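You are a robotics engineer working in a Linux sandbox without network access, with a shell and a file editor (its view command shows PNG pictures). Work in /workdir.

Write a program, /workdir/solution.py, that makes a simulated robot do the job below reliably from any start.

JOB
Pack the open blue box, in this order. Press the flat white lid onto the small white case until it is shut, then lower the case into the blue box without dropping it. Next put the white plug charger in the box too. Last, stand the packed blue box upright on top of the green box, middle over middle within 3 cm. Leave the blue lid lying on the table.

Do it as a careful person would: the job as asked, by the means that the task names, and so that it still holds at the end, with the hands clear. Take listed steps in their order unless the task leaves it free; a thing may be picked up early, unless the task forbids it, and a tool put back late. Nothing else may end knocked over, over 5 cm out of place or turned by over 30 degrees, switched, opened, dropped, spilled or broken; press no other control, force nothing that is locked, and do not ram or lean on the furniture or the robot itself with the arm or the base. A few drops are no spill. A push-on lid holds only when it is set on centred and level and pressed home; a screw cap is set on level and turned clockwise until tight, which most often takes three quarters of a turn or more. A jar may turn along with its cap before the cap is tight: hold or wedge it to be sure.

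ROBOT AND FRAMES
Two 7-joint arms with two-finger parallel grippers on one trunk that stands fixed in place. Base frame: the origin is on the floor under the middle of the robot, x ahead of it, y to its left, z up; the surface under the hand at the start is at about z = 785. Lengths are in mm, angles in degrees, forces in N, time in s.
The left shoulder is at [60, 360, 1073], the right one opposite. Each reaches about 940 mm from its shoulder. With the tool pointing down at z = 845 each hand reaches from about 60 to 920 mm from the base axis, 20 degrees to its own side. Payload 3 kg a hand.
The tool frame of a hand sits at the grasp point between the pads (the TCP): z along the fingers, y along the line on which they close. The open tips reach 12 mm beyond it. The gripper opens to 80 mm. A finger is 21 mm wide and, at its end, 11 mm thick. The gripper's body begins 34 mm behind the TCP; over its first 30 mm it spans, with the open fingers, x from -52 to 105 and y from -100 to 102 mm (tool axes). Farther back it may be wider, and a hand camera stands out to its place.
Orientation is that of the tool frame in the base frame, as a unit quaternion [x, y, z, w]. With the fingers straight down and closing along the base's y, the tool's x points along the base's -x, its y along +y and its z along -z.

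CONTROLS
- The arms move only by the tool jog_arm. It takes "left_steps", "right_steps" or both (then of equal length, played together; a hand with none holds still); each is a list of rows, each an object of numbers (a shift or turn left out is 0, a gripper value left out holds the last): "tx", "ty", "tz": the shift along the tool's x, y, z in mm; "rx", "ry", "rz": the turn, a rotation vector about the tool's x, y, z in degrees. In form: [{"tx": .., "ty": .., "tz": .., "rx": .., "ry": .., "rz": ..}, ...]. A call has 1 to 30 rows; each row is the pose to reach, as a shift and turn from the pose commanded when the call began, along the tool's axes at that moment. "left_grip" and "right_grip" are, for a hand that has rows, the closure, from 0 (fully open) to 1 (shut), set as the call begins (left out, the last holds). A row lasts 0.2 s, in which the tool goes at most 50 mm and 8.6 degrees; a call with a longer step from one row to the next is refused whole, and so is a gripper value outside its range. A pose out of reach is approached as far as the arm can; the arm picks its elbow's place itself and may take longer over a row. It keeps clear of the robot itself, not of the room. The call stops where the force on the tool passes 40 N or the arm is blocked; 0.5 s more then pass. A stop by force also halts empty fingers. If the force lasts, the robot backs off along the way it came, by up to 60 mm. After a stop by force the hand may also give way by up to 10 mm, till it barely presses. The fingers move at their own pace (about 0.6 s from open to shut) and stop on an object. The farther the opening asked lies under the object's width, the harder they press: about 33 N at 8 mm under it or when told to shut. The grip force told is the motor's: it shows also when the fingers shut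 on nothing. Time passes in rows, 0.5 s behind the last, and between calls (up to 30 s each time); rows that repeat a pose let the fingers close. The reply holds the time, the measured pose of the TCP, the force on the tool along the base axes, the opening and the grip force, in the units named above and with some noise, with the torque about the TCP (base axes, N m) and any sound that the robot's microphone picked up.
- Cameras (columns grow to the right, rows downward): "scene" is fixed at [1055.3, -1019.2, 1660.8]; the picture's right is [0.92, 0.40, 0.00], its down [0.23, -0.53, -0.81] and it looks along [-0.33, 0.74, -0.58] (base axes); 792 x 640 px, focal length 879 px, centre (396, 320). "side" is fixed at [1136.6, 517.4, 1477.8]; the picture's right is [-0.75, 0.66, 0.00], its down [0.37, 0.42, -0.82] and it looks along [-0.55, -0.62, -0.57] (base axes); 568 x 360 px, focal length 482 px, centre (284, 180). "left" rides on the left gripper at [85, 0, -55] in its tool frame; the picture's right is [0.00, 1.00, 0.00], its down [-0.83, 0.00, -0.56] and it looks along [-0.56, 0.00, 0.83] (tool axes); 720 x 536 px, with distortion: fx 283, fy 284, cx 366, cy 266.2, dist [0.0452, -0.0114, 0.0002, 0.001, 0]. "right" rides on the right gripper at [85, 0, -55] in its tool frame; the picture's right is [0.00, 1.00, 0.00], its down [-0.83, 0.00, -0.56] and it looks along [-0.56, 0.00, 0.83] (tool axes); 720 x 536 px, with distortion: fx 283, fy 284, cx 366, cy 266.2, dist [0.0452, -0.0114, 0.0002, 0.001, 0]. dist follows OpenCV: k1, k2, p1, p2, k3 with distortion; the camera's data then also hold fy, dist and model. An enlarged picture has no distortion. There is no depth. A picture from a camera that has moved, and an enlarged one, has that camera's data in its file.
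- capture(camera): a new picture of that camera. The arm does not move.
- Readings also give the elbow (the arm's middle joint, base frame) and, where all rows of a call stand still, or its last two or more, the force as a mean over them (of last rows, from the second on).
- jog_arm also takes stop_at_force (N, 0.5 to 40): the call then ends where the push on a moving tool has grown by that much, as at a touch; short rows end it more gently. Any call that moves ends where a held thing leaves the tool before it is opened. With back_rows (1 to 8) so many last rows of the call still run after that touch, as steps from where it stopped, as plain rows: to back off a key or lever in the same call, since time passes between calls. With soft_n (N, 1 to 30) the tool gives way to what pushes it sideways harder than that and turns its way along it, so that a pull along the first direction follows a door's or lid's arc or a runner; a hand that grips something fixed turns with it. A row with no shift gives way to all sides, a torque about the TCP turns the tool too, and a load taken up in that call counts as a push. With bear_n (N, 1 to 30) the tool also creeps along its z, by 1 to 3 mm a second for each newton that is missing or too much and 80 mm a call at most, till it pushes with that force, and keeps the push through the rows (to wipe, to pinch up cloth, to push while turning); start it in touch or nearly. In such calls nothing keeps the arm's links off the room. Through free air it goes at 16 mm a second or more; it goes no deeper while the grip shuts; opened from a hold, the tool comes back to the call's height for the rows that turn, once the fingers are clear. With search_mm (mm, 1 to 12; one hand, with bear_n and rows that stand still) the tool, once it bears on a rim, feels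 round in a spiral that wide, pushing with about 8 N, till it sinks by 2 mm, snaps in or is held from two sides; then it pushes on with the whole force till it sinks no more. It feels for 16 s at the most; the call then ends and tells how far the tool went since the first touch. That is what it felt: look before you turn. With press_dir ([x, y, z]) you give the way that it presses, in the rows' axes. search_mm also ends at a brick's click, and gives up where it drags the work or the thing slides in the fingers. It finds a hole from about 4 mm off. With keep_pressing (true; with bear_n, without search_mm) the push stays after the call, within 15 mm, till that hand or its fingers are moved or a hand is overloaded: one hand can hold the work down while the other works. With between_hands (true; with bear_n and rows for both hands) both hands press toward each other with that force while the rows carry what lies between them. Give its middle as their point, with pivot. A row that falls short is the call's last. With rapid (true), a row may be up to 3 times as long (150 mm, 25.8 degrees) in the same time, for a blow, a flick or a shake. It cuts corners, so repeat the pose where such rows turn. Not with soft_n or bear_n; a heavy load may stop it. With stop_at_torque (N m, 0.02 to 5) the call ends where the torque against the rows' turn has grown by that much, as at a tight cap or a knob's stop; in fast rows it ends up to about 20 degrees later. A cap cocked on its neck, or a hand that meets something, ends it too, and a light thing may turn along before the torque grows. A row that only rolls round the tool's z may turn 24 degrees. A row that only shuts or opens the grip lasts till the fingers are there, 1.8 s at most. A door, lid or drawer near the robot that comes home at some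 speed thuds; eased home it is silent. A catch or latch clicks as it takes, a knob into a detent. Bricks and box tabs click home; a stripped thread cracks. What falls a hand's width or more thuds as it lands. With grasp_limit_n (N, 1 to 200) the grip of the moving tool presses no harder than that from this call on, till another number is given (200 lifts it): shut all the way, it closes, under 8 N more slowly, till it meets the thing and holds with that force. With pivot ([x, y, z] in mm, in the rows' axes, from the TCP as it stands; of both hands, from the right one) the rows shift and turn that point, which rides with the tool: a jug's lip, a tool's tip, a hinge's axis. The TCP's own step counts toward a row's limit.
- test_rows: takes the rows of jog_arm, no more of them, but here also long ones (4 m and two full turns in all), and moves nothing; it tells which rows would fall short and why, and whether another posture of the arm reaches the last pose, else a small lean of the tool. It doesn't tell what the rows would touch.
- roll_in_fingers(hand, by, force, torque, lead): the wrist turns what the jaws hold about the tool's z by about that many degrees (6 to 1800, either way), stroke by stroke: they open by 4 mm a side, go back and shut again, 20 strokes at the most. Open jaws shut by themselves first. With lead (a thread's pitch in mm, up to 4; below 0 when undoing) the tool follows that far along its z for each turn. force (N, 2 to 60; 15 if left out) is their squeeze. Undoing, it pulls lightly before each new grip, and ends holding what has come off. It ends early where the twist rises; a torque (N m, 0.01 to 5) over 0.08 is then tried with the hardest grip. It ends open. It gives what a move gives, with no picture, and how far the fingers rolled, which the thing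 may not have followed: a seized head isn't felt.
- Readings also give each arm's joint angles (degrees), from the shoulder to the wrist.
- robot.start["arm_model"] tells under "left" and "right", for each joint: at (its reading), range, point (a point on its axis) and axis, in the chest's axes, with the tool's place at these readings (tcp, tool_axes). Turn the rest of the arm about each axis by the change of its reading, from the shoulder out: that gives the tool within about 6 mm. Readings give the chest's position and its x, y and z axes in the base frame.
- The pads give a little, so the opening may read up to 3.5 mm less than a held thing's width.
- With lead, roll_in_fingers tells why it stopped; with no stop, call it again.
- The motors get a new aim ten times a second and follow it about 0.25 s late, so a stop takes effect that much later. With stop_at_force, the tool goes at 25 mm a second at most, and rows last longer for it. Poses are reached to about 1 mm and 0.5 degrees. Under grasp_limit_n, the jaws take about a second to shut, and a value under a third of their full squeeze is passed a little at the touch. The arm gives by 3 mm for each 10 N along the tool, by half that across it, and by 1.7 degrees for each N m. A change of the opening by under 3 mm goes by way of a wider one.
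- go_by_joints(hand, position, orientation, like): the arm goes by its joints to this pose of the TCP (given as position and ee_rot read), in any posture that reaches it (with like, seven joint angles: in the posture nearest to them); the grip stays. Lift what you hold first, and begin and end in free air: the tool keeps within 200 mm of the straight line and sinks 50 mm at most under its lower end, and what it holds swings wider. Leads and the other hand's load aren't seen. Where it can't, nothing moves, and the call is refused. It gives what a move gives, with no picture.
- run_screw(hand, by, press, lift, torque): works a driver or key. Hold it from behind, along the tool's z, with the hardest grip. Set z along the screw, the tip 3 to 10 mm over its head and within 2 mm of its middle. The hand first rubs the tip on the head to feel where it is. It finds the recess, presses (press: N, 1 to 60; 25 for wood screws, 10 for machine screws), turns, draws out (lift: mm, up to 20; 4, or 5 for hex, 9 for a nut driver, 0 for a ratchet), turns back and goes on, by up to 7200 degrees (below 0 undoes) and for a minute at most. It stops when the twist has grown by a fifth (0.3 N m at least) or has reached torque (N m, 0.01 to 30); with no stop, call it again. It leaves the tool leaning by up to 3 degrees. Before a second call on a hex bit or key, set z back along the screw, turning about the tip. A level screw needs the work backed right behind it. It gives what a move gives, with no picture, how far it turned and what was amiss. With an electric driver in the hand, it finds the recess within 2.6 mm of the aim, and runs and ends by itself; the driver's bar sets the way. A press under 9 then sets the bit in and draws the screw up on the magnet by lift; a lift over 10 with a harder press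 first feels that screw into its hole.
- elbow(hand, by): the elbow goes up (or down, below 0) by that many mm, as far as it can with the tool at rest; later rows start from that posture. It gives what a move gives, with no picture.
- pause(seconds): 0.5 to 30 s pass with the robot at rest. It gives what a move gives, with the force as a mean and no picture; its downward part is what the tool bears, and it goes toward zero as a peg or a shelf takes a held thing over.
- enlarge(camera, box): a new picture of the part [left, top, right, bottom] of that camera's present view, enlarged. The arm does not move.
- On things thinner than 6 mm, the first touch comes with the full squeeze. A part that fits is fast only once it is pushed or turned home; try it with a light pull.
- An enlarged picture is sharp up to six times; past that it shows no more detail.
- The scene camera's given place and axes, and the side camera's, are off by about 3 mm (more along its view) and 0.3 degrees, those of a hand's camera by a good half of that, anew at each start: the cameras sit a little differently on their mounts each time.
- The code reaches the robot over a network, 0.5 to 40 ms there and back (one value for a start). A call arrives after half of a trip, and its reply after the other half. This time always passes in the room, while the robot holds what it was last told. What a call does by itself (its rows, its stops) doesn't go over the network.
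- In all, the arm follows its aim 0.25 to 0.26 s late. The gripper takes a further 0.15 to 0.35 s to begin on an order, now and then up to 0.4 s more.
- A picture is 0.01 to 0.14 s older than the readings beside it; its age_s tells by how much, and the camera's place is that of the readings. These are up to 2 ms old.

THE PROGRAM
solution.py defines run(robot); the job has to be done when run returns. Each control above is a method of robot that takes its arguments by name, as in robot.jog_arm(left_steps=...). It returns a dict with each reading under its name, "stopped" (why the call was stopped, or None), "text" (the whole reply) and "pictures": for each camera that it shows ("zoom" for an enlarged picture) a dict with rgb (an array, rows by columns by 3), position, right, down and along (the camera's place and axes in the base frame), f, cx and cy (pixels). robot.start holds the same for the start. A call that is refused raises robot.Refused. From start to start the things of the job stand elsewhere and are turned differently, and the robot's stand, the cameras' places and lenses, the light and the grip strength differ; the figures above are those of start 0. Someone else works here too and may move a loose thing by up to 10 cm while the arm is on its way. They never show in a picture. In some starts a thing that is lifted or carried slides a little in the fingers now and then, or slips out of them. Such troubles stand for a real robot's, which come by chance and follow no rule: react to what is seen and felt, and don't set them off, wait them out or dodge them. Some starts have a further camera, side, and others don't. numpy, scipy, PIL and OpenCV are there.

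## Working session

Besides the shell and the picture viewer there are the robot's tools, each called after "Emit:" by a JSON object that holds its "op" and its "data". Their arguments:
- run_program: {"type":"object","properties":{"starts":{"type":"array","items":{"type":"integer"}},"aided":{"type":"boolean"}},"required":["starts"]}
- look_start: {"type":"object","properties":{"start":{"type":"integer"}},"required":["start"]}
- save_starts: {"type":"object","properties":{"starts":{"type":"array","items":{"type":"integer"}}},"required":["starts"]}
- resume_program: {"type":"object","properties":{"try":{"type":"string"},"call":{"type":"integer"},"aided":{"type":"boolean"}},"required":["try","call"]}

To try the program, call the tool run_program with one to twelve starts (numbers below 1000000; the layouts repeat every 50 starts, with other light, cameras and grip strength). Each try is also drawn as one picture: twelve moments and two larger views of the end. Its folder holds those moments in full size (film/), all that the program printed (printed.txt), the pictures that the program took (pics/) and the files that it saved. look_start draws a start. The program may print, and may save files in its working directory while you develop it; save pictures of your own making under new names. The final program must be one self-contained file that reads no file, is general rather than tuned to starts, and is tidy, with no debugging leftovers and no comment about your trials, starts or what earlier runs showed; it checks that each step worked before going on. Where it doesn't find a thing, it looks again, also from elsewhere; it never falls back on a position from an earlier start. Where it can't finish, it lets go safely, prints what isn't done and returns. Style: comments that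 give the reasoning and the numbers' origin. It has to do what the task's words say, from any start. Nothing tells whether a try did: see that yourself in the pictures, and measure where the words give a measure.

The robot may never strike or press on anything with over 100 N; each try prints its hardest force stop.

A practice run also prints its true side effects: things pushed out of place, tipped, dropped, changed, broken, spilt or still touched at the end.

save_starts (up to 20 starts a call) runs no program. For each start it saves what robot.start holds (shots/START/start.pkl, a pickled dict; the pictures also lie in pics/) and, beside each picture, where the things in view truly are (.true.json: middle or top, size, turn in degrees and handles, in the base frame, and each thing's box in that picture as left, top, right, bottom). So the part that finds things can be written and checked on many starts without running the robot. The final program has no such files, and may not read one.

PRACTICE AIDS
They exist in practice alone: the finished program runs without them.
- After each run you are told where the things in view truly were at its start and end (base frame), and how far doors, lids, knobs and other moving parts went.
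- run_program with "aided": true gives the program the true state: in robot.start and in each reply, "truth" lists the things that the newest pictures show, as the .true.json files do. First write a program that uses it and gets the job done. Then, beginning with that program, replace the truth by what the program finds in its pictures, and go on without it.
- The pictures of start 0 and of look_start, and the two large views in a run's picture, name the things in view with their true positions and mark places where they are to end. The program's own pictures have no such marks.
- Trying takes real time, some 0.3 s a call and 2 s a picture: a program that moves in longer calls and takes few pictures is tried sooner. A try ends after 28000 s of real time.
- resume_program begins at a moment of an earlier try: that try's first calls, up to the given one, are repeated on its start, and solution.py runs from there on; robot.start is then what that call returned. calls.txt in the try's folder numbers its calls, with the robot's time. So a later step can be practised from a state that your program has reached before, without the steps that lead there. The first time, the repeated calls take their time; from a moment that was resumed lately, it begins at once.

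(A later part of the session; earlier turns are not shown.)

Emit:
{"op": "run_program", "data": {"starts": [0,1,9,11,14,29], "aided": true}}

```text
start 0: the program ran to its end; ended at 246 s after 140 calls; force stops 0; side effects: none; picture: runs/016_start0/film.png
truly, at the start (base frame, mm): small case middle [873.0, -48.0, 820.0], turned -126.0 degrees; box middle [751.0, -238.0, 833.0], turned 97.0 degrees; plug charger middle [884.0, -295.0, 797.0], turned 103.0 degrees; box middle [562.0, 169.0, 824.0], turned -145.0 degrees; curled paper middle [630.0, -489.0, 803.0]; box lid middle [370.0, -472.0, 798.0], turned 90.0 degrees; stop button middle [844.0, 358.0, 884.0], slid to 0.0 (shut 0.0, open 6.0)
truly, at the end (base frame, mm): small case middle [589.0, 192.0, 903.0], turned -147.0 degrees; box middle [562.0, 168.0, 912.0], turned 126.0 degrees; plug charger middle [540.0, 154.0, 880.0], turned 35.0 degrees; box middle [562.0, 169.0, 824.0], turned -145.0 degrees; box lid middle [370.0, -472.0, 798.0], turned 90.0 degrees; small case lid middle [589.0, 192.0, 938.0], turned 33.0 degrees; curled paper middle [630.0, -489.0, 803.0]
truly, parts that move: stop button slides from 0 (shut) to 6 (open) mm: 0 at the start, 0 to 0 on the way, 0 at the end; right table drawer slides from 0 (shut) to 340 (open) mm: 0 at the start, 0 to 0 on the way, 0 at the end; middle table drawer slides from 0 (shut) to 340 (open) mm: 0 at the start, 0 to 0 on the way, 0 at the end
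Setback: the lid does not show in the hand
Done.

start 1: the program ran to its end; ended at 185 s after 105 calls; force stops 0; side effects: none; picture: runs/016_start1/film.png
truly, at the start (base frame, mm): small case middle [901.0, -190.0, 820.0], turned -3.0 degrees; box middle [678.0, -323.0, 833.0], turned -48.0 degrees; plug charger middle [887.0, -435.0, 797.0], turned 77.0 degrees; box middle [435.0, -282.0, 824.0], turned -125.0 degrees; curled paper middle [580.0, -539.0, 803.0]; box lid middle [320.0, -570.0, 798.0], turned 90.0 degrees
truly, at the end (base frame, mm): small case middle [422.0, -310.0, 903.0], turned 56.0 degrees; box middle [441.0, -281.0, 912.0], turned -34.0 degrees; plug charger middle [459.0, -253.0, 880.0], turned 56.0 degrees; box middle [435.0, -282.0, 824.0], turned -125.0 degrees; small case lid middle [422.0, -310.0, 938.0], turned 56.0 degrees; box lid middle [320.0, -570.0, 798.0], turned 90.0 degrees; curled paper middle [580.0, -539.0, 803.0]
truly, parts that move: right table drawer slides from 0 (shut) to 340 (open) mm: 0 at the start, 0 to 0 on the way, 0 at the end; stop button slides from 0 (shut) to 6 (open) mm: 0 at the start, 0 to 0 on the way, 0 at the end; middle table drawer slides from 0 (shut) to 340 (open) mm: 0 at the start, 0 to 0 on the way, 0 at the end
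Done.

start 9: the program ran to its end; ended at 234 s after 145 calls; force stops 0; side effects: none; picture: runs/016_start9/film.png
truly, at the start (base frame, mm): small case middle [636.0, -41.0, 820.0], turned -54.0 degrees; box middle [663.0, -355.0, 833.0], turned 123.0 degrees; plug charger middle [864.0, -159.0, 797.0], turned -64.0 degrees; box middle [536.0, 106.0, 824.0], turned 168.0 degrees; stop button middle [794.0, 308.0, 884.0], slid to 0.0 (shut 0.0, open 6.0); box lid middle [378.0, -400.0, 798.0], turned 90.0 degrees; stop button box middle [827.0, 322.0, 827.0], turned 24.0 degrees; small case lid middle [878.0, 150.0, 790.0], turned 90.0 degrees; curled paper middle [580.0, -539.0, 803.0]
truly, at the end (base frame, mm): small case middle [527.0, 72.0, 903.0], turned -104.0 degrees; box middle [534.0, 107.0, 912.0], turned 166.0 degrees; plug charger middle [544.0, 138.0, 880.0], turned -105.0 degrees; box middle [536.0, 106.0, 824.0], turned 168.0 degrees; box lid middle [378.0, -400.0, 798.0], turned 90.0 degrees; curled paper middle [580.0, -539.0, 803.0]
truly, parts that move: stop button slides from 0 (shut) to 6 (open) mm: 0 at the start, 0 to 0 on the way, 0 at the end; right table drawer slides from 0 (shut) to 340 (open) mm: 0 at the start, 0 to 0 on the way, 0 at the end; middle table drawer slides from 0 (shut) to 340 (open) mm: 0 at the start, 0 to 0 on the way, 0 at the end; turntable switch turns from -9 (shut) to 9 (open) degrees: -9 at the start, -9 to -9 on the way, -9 at the end
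Setback: the lid does not show in the hand
Setback: the fingers met something on their way to the lid
Setback: the fingers met something on their way to the lid
Done.

start 11: the program ran to its end; ended at 213 s after 58 calls; force stops 0; side effects: none; picture: runs/016_start11/film.png
truly, at the start (base frame, mm): small case middle [726.0, 344.0, 820.0], turned 65.0 degrees; box middle [599.0, -161.0, 833.0], turned 115.0 degrees; plug charger middle [745.0, 31.0, 797.0], turned -111.0 degrees; box middle [480.0, 156.0, 824.0], turned -78.0 degrees; stop button middle [844.0, 358.0, 884.0], slid to 0.0 (shut 0.0, open 6.0); box lid middle [370.0, -311.0, 798.0], turned 90.0 degrees; stop button box middle [877.0, 373.0, 827.0], turned 24.0 degrees
truly, at the end (base frame, mm): small case middle [726.0, 344.0, 820.0], turned 65.0 degrees; box middle [599.0, -161.0, 833.0], turned 115.0 degrees; plug charger middle [745.0, 31.0, 797.0], turned -111.0 degrees; box middle [480.0, 156.0, 824.0], turned -78.0 degrees; box lid middle [370.0, -311.0, 798.0], turned 90.0 degrees; curled paper middle [630.0, -489.0, 803.0]
truly, parts that move: stop button slides from 0 (shut) to 6 (open) mm: 0 at the start, 0 to 0 on the way, 0 at the end; right table drawer slides from 0 (shut) to 340 (open) mm: 0 at the start, 0 to 0 on the way, 0 at the end
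Setback: no way was found to move the lid
Setback: no way was found to move the lid
Setback: no way was found to move the lid
Setback: no way was found to move the lid
Setback: no way was found to move the lid
Setback: no way was found to move the lid
Setback: no way was found to move the lid
Setback: no way was found to move the lid
Setback: no way was found to move the lid
Setback: no way was found to move the lid
Setback: no way was found to move the lid
Setback: no way was found to move the lid
Not done: press the lid onto the case; lower the case into the blue box; put the charger in the blue box; stand the blue box on the green box

start 14: the program ran to its end; ended at 541 s after 368 calls; force stops 0; side effects: none; picture: runs/016_start14/film.png
truly, at the start (base frame, mm): small case middle [900.0, -8.0, 820.0], turned 98.0 degrees; box middle [716.0, -94.0, 833.0], turned 66.0 degrees; plug charger middle [782.0, -345.0, 797.0], turned -83.0 degrees; box middle [410.0, 122.0, 824.0], turned -125.0 degrees; stop button middle [844.0, 308.0, 884.0], slid to 0.0 (shut 0.0, open 6.0); box lid middle [370.0, -465.0, 798.0], turned 90.0 degrees
truly, at the end (base frame, mm): small case middle [719.0, -93.0, 824.0], turned 153.0 degrees; box middle [737.0, -103.0, 833.0], turned 62.0 degrees; plug charger middle [514.0, -248.0, 797.0], turned -30.0 degrees; box middle [411.0, 122.0, 824.0], turned -125.0 degrees; box lid middle [370.0, -465.0, 798.0], turned 90.0 degrees; curled paper middle [630.0, -539.0, 803.0]
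truly, parts that move: stop button slides from 0 (shut) to 6 (open) mm: 0 at the start, 0 to 0 on the way, 0 at the end; right table drawer slides from 0 (shut) to 340 (open) mm: 0 at the start, 0 to 0 on the way, 0 at the end; middle table drawer slides from 0 (shut) to 340 (open) mm: 0 at the start, 0 to 0 on the way, 0 at the end
Setback: the fingers missed the case
Setback: the fingers met something on their way to the case
Setback: the lid does not show in the hand
Setback: the charger is not where it was
Setback: the charger did not come down in the box
Setback: the charger did not come down in the box
Setback: the charger did not come down in the box
Setback: the charger did not come down in the box
Setback: the charger did not come down in the box
Setback: the charger did not come down in the box
Setback: the charger did not come down in the box
Setback: the charger did not come down in the box
Not done: put the charger in the blue box; stand the blue box on the green box

start 29: the program ran to its end; ended at 168 s after 94 calls; force stops 0; side effects: none; picture: runs/016_start29/film.png
truly, at the start (base frame, mm): small case middle [844.0, -256.0, 820.0], turned -110.0 degrees; box middle [726.0, -341.0, 833.0], turned -164.0 degrees; plug charger middle [726.0, -56.0, 797.0], turned 168.0 degrees; box middle [524.0, 128.0, 824.0], turned -156.0 degrees; box lid middle [370.0, -514.0, 798.0], turned 90.0 degrees; curled paper middle [630.0, -539.0, 803.0]; stop button middle [844.0, 308.0, 884.0], slid to 0.0 (shut 0.0, open 6.0)
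truly, at the end (base frame, mm): small case middle [537.0, 98.0, 903.0], turned -66.0 degrees; box middle [525.0, 128.0, 912.0], turned -155.0 degrees; plug charger middle [511.0, 157.0, 880.0], turned 115.0 degrees; box middle [523.0, 129.0, 824.0], turned -156.0 degrees; box lid middle [370.0, -514.0, 798.0], turned 90.0 degrees; curled paper middle [630.0, -539.0, 803.0]; small case lid middle [537.0, 98.0, 938.0], turned 114.0 degrees
truly, parts that move: stop button slides from 0 (shut) to 6 (open) mm: 0 at the start, 0 to 0 on the way, 0 at the end; middle table drawer slides from 0 (shut) to 340 (open) mm: 0 at the start, 0 to 0 on the way, 0 at the end
Done.
```

```bash
cd /workdir; ls; wc -l src/*.py; cat build.sh lg.sh; ls runs | tail -20
```

```text
build.sh
dv.py
e.py
info.py
info2.py
lg.sh
mm.py
mont.py
pics
pp.sh
runs
shots
solution.py
src
src_v1
start0
t_cal.py
t_cal2.py
t_conf.py
t_data.py
t_detect.py
t_edge.py
t_find.py
t_map.py
t_plan.py
t_slide.py
t_stats.py
xlib.py
zooms.pkl
  123 src/a_geom.py
  161 src/b_arm.py
  284 src/c_view.py
   61 src/d_find.py
  243 src/e_plan.py
  131 src/f_look.py
  277 src/g_job.py
   73 src/z_dev.py
 1353 total
#!/bin/bash
cd /workdir; cat src/[a-y]_*.py src/z_dev.py > solution.py; python3 -c "import ast;ast.parse(open('solution.py').read())"; wc -l solution.py
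#!/bin/bash
# lg.sh run start : log without the jog lines
grep -v '^   \.' /workdir/runs/$1_start$2/log.txt | cut -c1-${3:-170}
014_start6
014_start8
015_start15
015_start17
015_start18
015_start20
015_start21
015_start22
015_start23
015_start24
015_start25
015_start26
015_start27
015_start28
016_start0
016_start1
016_start11
016_start14
016_start29
016_start9
```

```bash
cd /workdir; cat src/a_geom.py src/b_arm.py
```

```text
"""Pack the blue box: shut the case, put it and the charger in, stand the box on the green one.

Things are found by fitting their known shapes to the colours in the pictures: roughly from all
cameras, then exactly from the hand that is about to work on them.  Every move is chosen from a
list of grasps and set-down poses that is checked for reach and for room round the hand.
Lengths are in mm, angles in degrees, forces in N.  A pose is a 4 x 4 matrix in the base frame.
"""
import copy
import functools
import itertools
from collections import namedtuple

import cv2
import numpy as np
from scipy.ndimage import gaussian_filter1d, map_coordinates
from scipy.spatial.transform import Rotation

TABLE = 785.0                                  # height of the table top (task sheet)


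class Setback(Exception):
    """A step did not work out.  The job then looks again and goes on from what it sees."""


# ---------------------------------------------------------------------------- poses

def frame(position=(0, 0, 0), yaw=0.0, pitch=0.0, roll=0.0):
    """The pose at a position, turned about z, then about the new y, then about the new x."""
    (ca, cb, cc), (sa, sb, sc) = (f(np.radians([yaw, pitch, roll])) for f in (np.cos, np.sin))
    return np.array([[ca * cb, ca * sb * sc - sa * cc, ca * sb * cc + sa * sc, position[0]],
                     [sa * cb, sa * sb * sc + ca * cc, sa * sb * cc - ca * sc, position[1]],
                     [-sb, cb * sc, cb * cc, position[2]],
                     [0, 0, 0, 1.0]])


DOWN = np.diag([-1.0, 1.0, -1.0, 1.0])         # fingers down, closing along y; its own inverse
inv = np.linalg.inv


def apply(pose, points):
    return np.asarray(points, float) @ pose[:3, :3].T + pose[:3, 3]


def moved(pose, x=0.0, y=0.0, z=0.0, yaw=0.0):
    """The pose shifted along the base axes and turned about the upright through its origin."""
    new = frame(yaw=yaw) @ pose
    new[:3, 3] = pose[:3, 3] + (x, y, z)
    return new


def nudged(pose, change):
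    """The pose shifted by the first three numbers and turned by the rotation vector after them."""
    new = moved(pose, *change[:3])
    new[:3, :3] = Rotation.from_rotvec(change[3:], degrees=True).as_matrix() @ pose[:3, :3]
    return new


def turn_between(a, b):
    """The rotation vector, in base axes, that turns pose a into pose b."""
    return Rotation.from_matrix(b[:3, :3] @ a[:3, :3].T).as_rotvec(degrees=True)


def angle(a, b):
    return np.linalg.norm(turn_between(a, b))


def apart(a, b):
    """Level distance between two poses."""
    return np.linalg.norm(a[:2, 3] - b[:2, 3])


def wrap(degrees, period=360.0):
    return (degrees + period / 2) % period - period / 2


def heading(vector):
    return np.degrees(np.arctan2(vector[1], vector[0]))


# ---------------------------------------------------------------------------- the things

def ring(length, width, radius, z):
    """The corners of a level rounded rectangle, in order."""
    arc = np.linspace(0, np.pi / 2, 5 if radius else 1)
    return np.array([(sx * (length / 2 - radius) + radius * np.cos(a + k * np.pi / 2),
                      sy * (width / 2 - radius) + radius * np.sin(a + k * np.pi / 2), z)
                     for k, (sx, sy) in enumerate(((1, 1), (-1, 1), (-1, -1), (1, -1)))
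                     for a in arc])


def stack(*rings):
    return np.vstack([ring(*r) for r in rings])


def grid(*axes):
    return np.array(list(itertools.product(*axes)), float)


# Shapes as measured in close pictures: origin in the middle of the foot, x along the length.
LID = stack((54.2, 37.9, 10, 0), (55.8, 39.5, 10.7, 1), (55.8, 39.5, 10.7, 8.3), (53, 36.7, 9.3, 9.7))
CASE = stack((47.5, 33.3, 9.3, 0), (47, 32.8, 9.1, 3), (48.3, 34, 9.4, 71.2))
LID_SEAT, LID_HOME = 66.5, 65.0                # the lid's foot over the case's: set on, pressed home
CHARGER = stack((36.9, 30.1, 3, 0.1), (40.9, 34.1, 5, 1.4), (42.8, 36, 6, 4),
                (42.8, 36, 6, 20), (40.9, 34.1, 5, 22.6), (36.9, 30.1, 3, 23.9))
PINS = grid((30, 40), (-11, 11), (10, 14))     # the outer half of the charger's two pins
BOX_FOOT, BOX_SHOULDER = ring(152, 122, 0, 0), ring(152, 122, 0, 87)     # the blue outside
BOX_RIM = ring(145, 115, 0, 97)                # the brown liner stands out above it
BOX_FLOOR, BOX_WALL = 4.0, 6.0

# colour and outline (a convex hull): how it looks.  size: the room it takes, as the fingers
# feel it, about a middle that lies `ahead` along x.
Kind = namedtuple("Kind", "colour outline size ahead", defaults=[0.0])
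KINDS = {
    "lid": Kind("white", LID, (58, 41, 9.5)),
    "case": Kind("white", CASE, (48, 34, 71)),
    "shut case": Kind("white", np.vstack([CASE, LID + (0, 0, LID_HOME)]), (58, 41, 75)),
    "charger": Kind("white", CHARGER, (62, 36, 24), 9.0),
    "box": Kind("blue", np.vstack([BOX_FOOT, BOX_SHOULDER, BOX_RIM]), (152, 122, 97)),
    "green box": Kind("green", stack((163, 163, 0, 0), (163, 163, 0, 79)), (165, 165, 79)),
    "box lid": Kind("blue", stack((152, 122, 0, 0), (152, 122, 0, 26)), (152, 122, 26)),
    "button": Kind("red", stack((36, 36, 18, 92), (36, 36, 18, 99), (20, 20, 10, 105)), (44, 44, 105)),
    "button box": Kind("white", stack((110, 84, 5, 0), (110, 84, 5, 70)), (116, 90, 84)),
}


# ---------------------------------------------------------------------------- an arm

STRETCH = 716.0            # shoulder to wrist: 719 mm at full stretch by the arm model
WRIST = grid((-45, 0, 45), np.linspace(-100, 100, 7), [-55])  # its underside: a drum lying across


@functools.cache
def hand_points(opening):
    """Points on those faces of a hand that may meet something, in the tool frame.

    The spans are the task sheet's.  The hand's belly was felt out against the rim of the box:
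    it comes to 23.3 mm behind the TCP, and to 34 at its two ends.
    """
    belly = grid(np.linspace(-31, 31, 7), np.linspace(-102, 102, 27), [0])
    belly[:, 2] = -np.interp(np.abs(belly[:, 1]), (60, 70, 85, 95), (23.3, 25, 32, 34))
    return np.vstack([belly, *finger_points(opening),
                      grid((-33, 33), np.linspace(-102, 102, 21), (-50, -75, -100)),      # its flanks
                      grid((-52, -42), (-25, -12, 0, 12, 25), (-42, -70)),      # the block on one side
                      grid(np.linspace(58, 106, 6), (-22, -11, 0, 11, 22), (-45, -70))])      # camera


def finger_points(opening):
    """Each finger: 21 mm wide, 11 thick at its tip and 24 where it meets the hand."""
    one = np.vstack([grid((-10.5, 0, 10.5), opening / 2 + np.array([0, 0.5, 1]) * thick, [z])
                     for z, thick in ((12, 11), (0, 13), (-12, 18), (-23, 24))])
    return one, one * (1, -1, 1)


class Arm:
    """Moves one arm through poses of the base frame, and keeps its newest readings."""

    def __init__(self, robot, hand):
        self.robot, self.hand = robot, hand
        self.side = 1 if hand == "left" else -1
        self.shoulder = np.array([60, 360 * self.side, 1073.0])               # task sheet
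        self.note(robot.start)
        self.aim = self.pose                   # rows count from the pose commanded, not reached
        self.load, self.grasp = None, None     # the name of what it holds, and how
        # At rest the hand is high and out to its side, its camera turned to the table's middle.
        self.rest = frame((380, 480 * self.side, 1120), -35 * self.side) @ DOWN

    def note(self, reply):
        self.pose = frame(reply[self.hand + "_position"])
        self.pose[:3, :3] = Rotation.from_quat(reply[self.hand + "_ee_rot"]).as_matrix()
        self.opening = reply[self.hand + "_opening"]
        self.elbow = np.array(reply[self.hand + "_elbow"])
        self.heard = str(reply.get("heard", ""))

    def wrist(self, tool):
        """The wrist's centre, and the last joint's turn off its middle, for one or many tool poses.

        By the arm model the wrist lies 207 mm behind the TCP and 88 mm to the shoulder's side of
        the tool's axis, and the last joint has its middle 45 degrees round from the arm's plane.
        """
        x, y, z, tcp = np.moveaxis(tool[..., :3, :], -1, 0)
        flange = tcp - 207 * z
        a, b = (((self.shoulder - flange) * axis).sum(axis=-1, keepdims=True) for axis in (x, y))
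        return (flange + 88 * (a * x + b * y) / np.hypot(a, b),
                wrap(heading((a, b))[..., 0] + 45 * self.side))

    def slack(self, tool):
        """What is left of the arm's reach, in mm or degrees, whichever is less.

        By the arm model the folded arm brings the wrist to about 200 mm from the shoulder, and
        the last joint turns 164 degrees either way.  A little of each is kept back.
        """
        centre, twist = self.wrist(tool)
        stretch = np.linalg.norm(centre - self.shoulder, axis=-1)
        return np.min([STRETCH - stretch, stretch - 220, 155 - abs(twist)], axis=0)

    def body(self, tool, opening):
        """Points on the hand and under the wrist, which comes low when the hand leans."""
        centre = self.wrist(tool)[0]
        return np.vstack([apply(tool, hand_points(round(opening))),
                          apply(frame(centre, heading(centre - self.shoulder)), WRIST)])

    def drawn_in(self, tool):
        """The pose itself if it is in reach, else one that is so much nearer to the shoulder."""
        out = self.wrist(tool)[0] - self.shoulder
        return moved(tool, *(-out[:2] / np.hypot(*out[:2]) * max(np.linalg.norm(out) - STRETCH, 0)))

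    def held(self):
        """The pose of the load."""
        return self.pose @ inv(self.grasp.tool)

    def path(self, start, end, step):
        """Poses on the line from start to end, turning the way that the last joint allows."""
        yaw = sum(sign * (heading(pose[:3, 3] - self.shoulder) + self.wrist(pose)[1])
                  for sign, pose in ((1, end), (-1, start)))
        lean, shift = turn_between(start, moved(end, yaw=-yaw)), end[:3, 3] - start[:3, 3]
        count = int(max(np.linalg.norm(shift) / step, (abs(yaw) + np.linalg.norm(lean)) / 8)) + 1
        return [self.drawn_in(moved(nudged(start, np.append(shift, lean) * part), yaw=yaw * part))
                for part in np.arange(1, count + 1) / count]

    def rows(self, poses):
        steps = [inv(self.aim) @ pose for pose in poses]
        return {self.hand + "_steps": [
            dict(zip(("tx", "ty", "tz", "rx", "ry", "rz"),
                     np.append(step[:3, 3], turn_between(np.eye(4), step)).tolist())) for step in steps]}

    def follow(self, poses, **options):
        """One call of jog_arm through these poses; returns its reply."""
        reply = self.robot.jog_arm(**self.rows(poses), **options)
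        self.note(reply)
        miss = np.append(self.pose[:3, 3] - poses[-1][:3, 3], turn_between(poses[-1], self.pose))
        if reply["stopped"]:                   # a stop takes the command back to the hand
            self.aim = self.pose
        else:       # each pose is missed anew by half a mm: trust the command more than the reading
            self.aim = nudged(poses[-1], 0.3 * np.clip(miss, -2, 2))
        if self.load and self.opening < 2.5:   # even the box's wall is twice as thick
            name, self.load = self.load, None
            raise Setback(f"the {name} slipped out of the fingers")
        return reply

    def go(self, tool, step=45):
        """Moves through free air, `step` mm to the row."""
        for _ in range(2):
            poses = self.path(self.aim, tool, step)
            for first in range(0, len(poses), 20):            # 20 rows stay under half a turn
                stopped = self.follow(poses[first:first + 20])["stopped"]
                if stopped:
                    raise Setback(f"the {self.hand} arm was stopped: {stopped}")
            if np.linalg.norm((self.pose - poses[-1])[:3, 3]) < 4 and angle(self.pose, tool) < 3:
                return
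            self.aim = self.pose               # in free air the hand is where it is commanded
        raise Setback(f"the {self.hand} arm fell short")

    def lower(self, tool, beyond=0.0, force=3.0):
        """Comes down to a pose, and so far beyond it; ends at a touch, and tells if there was one.

        A stop comes 0.25 s late, so the rows are short where the touch is expected.
        """
        poses = self.path(self.aim, moved(tool, z=7 if beyond else 0), 15)
        if beyond:
            poses += [moved(tool, z=z) for z in np.linspace(6, -beyond, 12)]
        return bool(self.follow(poses, stop_at_force=force)["stopped"])

    def open_to(self, width):
        """Sets the fingers; they take up to 1.4 s to begin and get there (task sheet)."""
        self.follow([self.aim] * 5, **{self.hand + "_grip": float(np.clip(1 - width / 80, 0, 1))})

    def press(self, force):
        """Pushes straight down till that force; the arm itself gives 3 mm for each 10 N."""
        start = self.aim
        self.follow(self.path(start, moved(start, z=-4 - 0.4 * force), 1.0), stop_at_force=force)
        heard = self.heard
        self.follow([moved(start, z=self.pose[2, 3] - start[2, 3])])          # and eases off
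        return heard + self.heard

    def hiders(self, own_camera):
        """Convex clouds of points that cover this arm in a picture."""
        parts = [*finger_points(self.opening), grid((-52, 25), (-102, 102), (-34, -60))]
        if own_camera:
            return [apply(self.pose, part) for part in parts]
        parts.append(grid((-52, 106), (-102, 102), (-30, -130)))
        joints = [self.shoulder, self.elbow, self.wrist(self.pose)[0], apply(self.pose, (0, 0, -150))]
        ball = 55 * grid(*[(-1, 1)] * 3)
        return ([apply(self.pose, part) for part in parts]
                + [np.vstack([a + ball, b + ball]) for a, b in zip(joints, joints[1:])])
```

```bash
cd /workdir; cat src/c_view.py src/d_find.py
```

```text
# ---------------------------------------------------------------------------- pictures

def ramp(value, low, high):
    return np.clip((value - low) / (high - low), 0, 1)


def hull(points):
    return points[cv2.convexHull(points.astype(np.float32), returnPoints=False)[:, 0]]


def area(corners):
    return cv2.contourArea(np.float32(corners))


class Camera:
    """Where a picture was taken from, as a pinhole."""

    def __init__(self, picture):
        self.eye = np.asarray(picture["position"], float)
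        self.axes = np.array([picture["right"], picture["down"], picture["along"]], float)
        self.f, self.centre = picture["f"], np.array([picture["cx"], picture["cy"]], float)
        self.size = np.array(picture["rgb"].shape[1::-1])

    def carried(self, motion):
        new = copy.copy(self)
        new.eye, new.axes = apply(motion, self.eye), self.axes @ motion[:3, :3].T
        return new

    def depth(self, points):
        return (np.asarray(points, float) - self.eye) @ self.axes[2]

    def project(self, points):
        local = (np.asarray(points, float) - self.eye) @ self.axes.T
        return self.centre + self.f * local[..., :2] / np.maximum(local[..., 2:], 1.0)

    def on_level(self, pixel, z):
        """Where the ray through a pixel meets the level z; None if it points upward."""
        ray = np.append((np.asarray(pixel) - self.centre) / self.f, 1) @ self.axes
        return self.eye + ray * (z - self.eye[2]) / ray[2] if ray[2] < -0.05 else None

    def box_round(self, points):
        """The part of the picture to enlarge so that these points show, if they are in it."""
        pixels = np.clip(self.project(points), 0, self.size)
        low, high = pixels.min(axis=0), pixels.max(axis=0)
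        half = np.clip((high - low) / 2, self.size / 12, self.size // 2)    # sharp up to six times
        middle = np.clip((low + high) / 2, half, self.size - half)
        return [int(v) for v in (*(middle - half), *(middle + half))]


class View(Camera):
    """A picture without distortion, with each pixel's colour told against the table's wood.

    Light and colour cast multiply all colours alike, so they drop out of the ratios to the wood.
    """

    def __init__(self, picture, wood=None, hiders=()):
        super().__init__(picture)
        rgb = np.ascontiguousarray(picture["rgb"])
        self.open = np.ones(rgb.shape[:2], np.uint8)      # 0 where the robot is in the way
        if picture.get("dist") is not None:
            ideal = np.array([[self.f, 0, self.centre[0]], [0, self.f, self.centre[1]], [0, 0, 1]])
            lens = ideal.copy()
            lens[1, 1] = picture.get("fy", self.f)
            rgb, self.open = (cv2.undistort(a, lens, np.asarray(picture["dist"], float), None, ideal)
                              for a in (rgb, self.open))
        for points in hiders:
            self.fill(self.open, points, 0)
        red, green, blue = cv2.split(np.log(cv2.GaussianBlur(np.float32(rgb), (0, 0), 0.7) + 6))
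        tones = np.dstack([red - green, blue - (red + green) / 2, green])
        self.wood = self.wood_tone(tones[::3, ::3], wood)
        self.redder, self.bluer, self.lighter = cv2.split(np.float32(tones - self.wood))
        self.maps, self.sums = {}, {}

    def wood_tone(self, tones, known):
        """The wood's colour: most of the work area, or what is close to the known wood."""
        if known is None:
            area = np.zeros_like(self.open)
            self.fill(area, grid(range(320, 901, 20), range(-400, 401, 20), [TABLE]), 1)
            return np.median(tones[(area & self.open)[::3, ::3] > 0], axis=0)
        like = (np.abs(tones - known) < (0.06, 0.09, 0.7)).all(axis=2) & (self.open[::3, ::3] > 0)
        return np.median(tones[like], axis=0) if like.mean() > 0.1 else known

    def fill(self, image, points, value):
        """Paints the convex hull of those points that lie in front of the camera."""
        points = np.asarray(points, float)
        points = points[self.depth(points) > 8]
        if len(points) > 2:
            corners = np.clip(hull(self.project(points)), -8000, 8000)
            cv2.fillConvexPoly(image, np.int32(np.round(corners * 8)), value, shift=3)

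    def share(self, colour):
        """How surely (0 to 1) each pixel has this colour.

        Against the wood, in logarithms of the ratios: white is 0.15 to 0.4 bluer and blue
        0.8 to 1; green is 0.6 less red, the card inside the box 0.13 redder, the button 1.3.
        The wood's own grain stays within 0.07.  The grey floor has the hue of white, but is
        0.9 darker than the wood, and white in shadow only 0.5.  Each ramp lies about halfway.
        Pale is white that may be darker still, at the bottom of the box.
        """
        if colour not in self.maps:
            a, b, light = self.redder, self.bluer, self.lighter
            self.maps[colour] = self.open * {
                "white": lambda: (ramp(b, 0.06, 0.18) * ramp(b, 0.62, 0.5) * ramp(abs(a), 0.3, 0.2)
                                  * ramp(light, -0.8, -0.55)),
                "pale": lambda: ramp(b, 0.06, 0.18) * ramp(b, 0.62, 0.5) * ramp(light, -1.4, -1.0),
                "blue": lambda: ramp(b, 0.5, 0.7) * ramp(abs(a), 0.45, 0.3),
                "green": lambda: ramp(a, -0.2, -0.4) * ramp(b, 0.45, 0.3),
                "brown": lambda: (ramp(a - 0.05 * light, 0.07, 0.13) * ramp(a, 0.45, 0.3)
                                  * ramp(b, 0.1, 0.02)),
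                "red": lambda: ramp(a, 0.5, 0.8),
                "wood": lambda: ramp(b, 0.18, 0.06) * ramp(abs(a), 0.2, 0.12) * (1 - self.share("brown")),
                "any": lambda: np.ones_like(a),
            }[colour]().astype(np.float32)
        return self.maps[colour]

    def at(self, colour, points):
        """The share of a colour where these points show."""
        return map_coordinates(self.share(colour), self.project(points).T[::-1], order=0)

    def count(self, corners, **weights):
        """The weighted count of pixels of some colours in a convex polygon, by sums along rows."""
        key = tuple(weights.items())
        if key not in self.sums:
            image = sum(weight * self.share(colour) for colour, weight in key)
            self.sums[key] = np.pad(np.cumsum(image, axis=1), ((0, 0), (1, 0)))
        top, bottom = max(corners[:, 1].min(), 0), min(corners[:, 1].max(), self.size[1] - 1)
        if bottom <= top:
            return 0.0
        rows = top + np.arange(0.5, 30) * (bottom - top) / 30
        side = corners[np.arange(len(corners)) - 1] - corners
        part = (rows[:, None] - corners[:, 1]) / (side[:, 1] + 1e-9)
        columns, cut = corners[:, 0] + 0.5 + part * side[:, 0], (part >= 0) & (part <= 1)
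        ends = [np.where(cut, columns, 1e6).min(axis=1), np.where(cut, columns, -1e6).max(axis=1)]
        left, right = map_coordinates(self.sums[key], [[rows, rows], ends], order=1, mode="nearest")
        return float((right - left).sum()) * (bottom - top) / 30

    def blobs(self, colour):
        """The middle (pixel) and the pixel count of each patch of a colour."""
        _, _, stats, middles = cv2.connectedComponentsWithStats(np.uint8(self.share(colour) > 0.5))
        return list(zip(middles[1:], stats[1:, cv2.CC_STAT_AREA]))


# ---------------------------------------------------------------------------- fitting shapes

def patches(kind, pose, view):
    """What the camera should see of a thing: (colour, convex polygon in the picture, weight)."""
    if view.depth(pose[:3, 3]) < 20:
        return []
    if kind != "box":
        found = [(KINDS[kind].colour, apply(pose, KINDS[kind].outline), 1.0)]
    else:
        foot, shoulder = apply(pose, BOX_FOOT), apply(pose, BOX_SHOULDER)
        found = [("brown", apply(pose, BOX_RIM), 0.5)]        # less sure: it is close to the wood
        for i in range(4):
            middle = (foot[i] + foot[i - 1]) / 2
            if (view.eye - middle) @ (middle - pose[:3, 3]) > 0:      # this wall faces the camera
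                found.append(("blue", [foot[i], foot[i - 1], shoulder[i - 1], shoulder[i]], 1.0))
    return [(colour, hull(view.project(points)), weight) for colour, points, weight in found]


def evidence(kind, pose, views):
    """Pixels of the thing's colours that this pose covers, less those that speak against it.

    Bare wood speaks fully against it, another colour only a little: that may stand in front.
    """
    return sum(weight * view.count(corners, **{colour: 1.3}, wood=-0.7, any=-0.3)
               for view in views for colour, corners, weight in patches(kind, pose, view))


def climb(score, start, steps, halvings):
    """Pattern search for the greatest score."""
    best, steps = np.array(start, float), np.array(steps, float)
    top = score(best)
    for _ in range(halvings + 1):
        for _ in range(8):
            before = top
            for step in np.diag(steps):
                for sign in (1, -1):
                    value = score(best + sign * step)
                    if value > top:
                        top, best = value, best + sign * step
                        break
            if top == before:
                break
        steps /= 2
    return best, top


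def fit(kind, guess, views, any_yaw=False):
    """Slides and turns a thing on its support till it covers its colours best."""
    def score(v):
        return evidence(kind, moved(guess, v[0], v[1], 0, v[2]), views)

    steps = np.array([0.1 * KINDS[kind].size[0]] * 2 + [12.0])
    rough = max((climb(score, (0, 0, yaw), steps, 1) for yaw in range(0, 180 if any_yaw else 1, 45)),
                key=lambda result: result[1])[0]
    (x, y, yaw), _ = climb(score, rough, steps / 4, 2)
    return moved(guess, x, y, 0, yaw)


def match(kind, pose, view):
    """How well (0 to 1) a thing agrees with a picture, and how much of it (0 to 1) is in view.

    Wood inside its outline disagrees, and so does its colour in a band just outside.
    """
    parts = patches(kind, pose, view)
    if not parts:
        return 0.0, 0.0
    hit = sum(weight * view.count(corners, **{colour: 1}) for colour, corners, weight in parts)
    miss = sum(weight * view.count(corners, wood=1) for _, corners, weight in parts)
    whole = sum(weight * area(corners) for _, corners, weight in parts)
    outline, own = hull(np.vstack([corners for _, corners, _ in parts])), {KINDS[kind].colour: 1}
    middle = (outline.min(axis=0) + outline.max(axis=0)) / 2
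    spill = view.count(middle + 1.3 * (outline - middle), **own) - view.count(outline, **own)
    return hit / (hit + miss + spill + 1), min((hit + miss) / (whole + 1), 1.0)


def along_outline(kind, pose, view, count=120):
    """Points spread along a thing's outline in the picture (thing's frame), with their normals."""
    points = KINDS[kind].outline
    pixels = view.project(apply(pose, points))
    order = cv2.convexHull(np.float32(pixels), returnPoints=False)[:, 0]
    order = np.append(order, order[0])
    sides = np.diff(pixels[order], axis=0)
    lengths = np.linalg.norm(sides, axis=1)
    spans = lengths.copy()
    if kind == "shut case":                    # from the foot to the lid the hull runs through air
        spans[np.diff(order < len(CASE))] = 1e-6
    at = np.interp(np.arange(0.5, count) / count * spans.sum(), np.append(0, spans.cumsum()),
                   np.arange(len(order)))
    i, part = at.astype(int), (at % 1)[:, None]
    return (points[order[i]] * (1 - part) + points[order[i + 1]] * part,
            sides[i, ::-1] * (1, -1) / lengths[i, None])


def edge_offsets(view, pixels, normals, reach):
    """How far (pixels) outward along each normal a white thing ends; NaN where no edge shows.

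    Before wood or card the white ends there.  Before something else that is white only the
    brightness changes; that counts for less, as the shading on the thing itself does so too.
    """
    steps = np.arange(-reach, reach + 0.1, 0.5)
    lines = (pixels[:, None] + steps[:, None] * normals[:, None]).transpose(2, 0, 1)[::-1]
    white, light = (map_coordinates(image, lines, order=1) for image in (view.share("white"), view.lighter))
    fall, change = (gaussian_filter1d(line, 3, order=1, mode="nearest") for line in (-white, light))
    edge = np.maximum(fall, 0.06 * np.tanh(35 * np.abs(change)) * gaussian_filter1d(white, 3))
    best = (edge * (1 - 0.5 * (steps / reach) ** 2)).argmax(axis=1)
    good = (edge.max(axis=1) > 0.03) & map_coordinates(view.open, lines, order=0).all(axis=1)
    return np.where(good, steps[best], np.nan)


def refine(kind, guess, view, play):
    """Fits the outline of a white thing to its edges in a close picture.

    Each row of play is a shift and turn by which the guess may well be off.  Returns the pose,
    and the share of the outline in view that then lies within 0.7 mm of an edge.
    """
    scale, change = view.f / view.depth(guess[:3, 3]), np.zeros(len(play))        # pixels to the mm
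    for reach in (8, 8, 6, 4, 3, 2, 1.5, 1.5):
        pose = nudged(guess, change @ play)
        points, normals = along_outline(kind, pose, view)
        pixels = view.project(apply(pose, points))
        gaps = edge_offsets(view, pixels, normals, max(reach * scale, 4)) / scale
        slopes = np.array([((view.project(apply(nudged(pose, way / 100), points)) - pixels)
                            * normals).sum(axis=1) for way in play]).T * 100 / scale
        slopes, found, step = slopes[np.isfinite(gaps)], gaps[np.isfinite(gaps)], 0 * change
        for _ in range(5):                    # least squares that care little for stray edges
            weighted = slopes.T / (1 + ((found - slopes @ step) / (0.2 * reach)) ** 2)
            step = np.linalg.solve(weighted @ slopes + np.eye(len(play)), weighted @ found - change)
        change += step
    in_view = map_coordinates(view.open, pixels.T[::-1], order=0).sum()
    return nudged(guess, change @ play), np.sum(np.abs(found) < 0.7) / max(in_view, len(gaps) / 2)


def best_refined(kind, guesses, view, play):
    """Refines one guess after another till one lies on the edges all round: (pose, share)."""
    best = (None, 0.0)
    for guess in guesses:
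        best = max(best, refine(kind, guess, view, play), key=lambda result: result[1])
        if best[1] > 0.88:
            break
    return best


# ---------------------------------------------------------------------------- finding things

# How far a guess may well be off, as shifts and turns.  A hand's camera is off by 2 mm itself.
ON_SUPPORT = np.diag([20, 20, 2, 0, 0, 20.0])[[0, 1, 2, 5]]
IN_HAND = np.diag([8, 4, 8, 1, 15, 1.0])       # tool axes: it can slide and turn between the pads
SURE = 0.7                 # share of edges: the right shape gets 0.85 or more, bare wood none


def over_the_table(point):
    return point is not None and 200 < point[0] < 1000 and abs(point[1]) < 700


def agreement(kind, pose, views):
    """Above 0 where the pictures speak for a thing at this pose; about 0.5 for each clear view."""
    return sum((good - 0.4) * shown for good, shown in (match(kind, pose, view) for view in views))


def candidates(kind, views, level=TABLE):
    """Poses on a level at which this kind of thing may stand."""
    outline, found = KINDS[kind].outline, []
    for view in views:
        for pixel, pixels in view.blobs(KINDS[kind].colour):
            point = view.on_level(pixel, level + outline[:, 2].mean())
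            if pixels < 40 or not over_the_table(point):
                continue
            pose = frame((point[0], point[1], level))
            # A patch may be half hidden, or run into a neighbour's.
            if (0.2 < pixels / area(hull(view.project(apply(pose, outline)))) < 4
                    and all(apart(pose, other) > 12 for other in found)):
                pose = fit(kind, pose, [view], any_yaw=True)
                if match(kind, pose, view)[0] > 0.55 and all(apart(pose, other) > 12 for other in found):
                    seeing = [v for v in views if match(kind, pose, v)[0] > 0.35]
                    found.append(fit(kind, pose, seeing, any_yaw=len(seeing) > 1))
    return found


def standing(kind, guess, view):
    """The exact pose of a white thing that stands near a guess, and its share of edges."""
    def guesses():
        yield fit(kind, guess, [view])
        yield guess                            # the colours mislead where white lies on white
        yield fit(kind, guess, [view], any_yaw=True)

    return best_refined(kind, guesses(), view, ON_SUPPORT)


def pins_forward(pose, view):
    """Turns the charger's pose so that x points to the end where the pins cover the wood."""
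    def covered(end):
        corners = hull(view.project(apply(end, PINS)))
        return view.count(corners, any=1, wood=-1) / (view.count(corners, any=1) + 1)

    return max(pose, moved(pose, yaw=180), key=covered)


def cover(kind, pose):
    """Points whose hull covers a thing in a picture, with a tenth to spare."""
    points = apply(pose, KINDS[kind].outline)
    return 1.1 * points - 0.1 * points.mean(axis=0)
```

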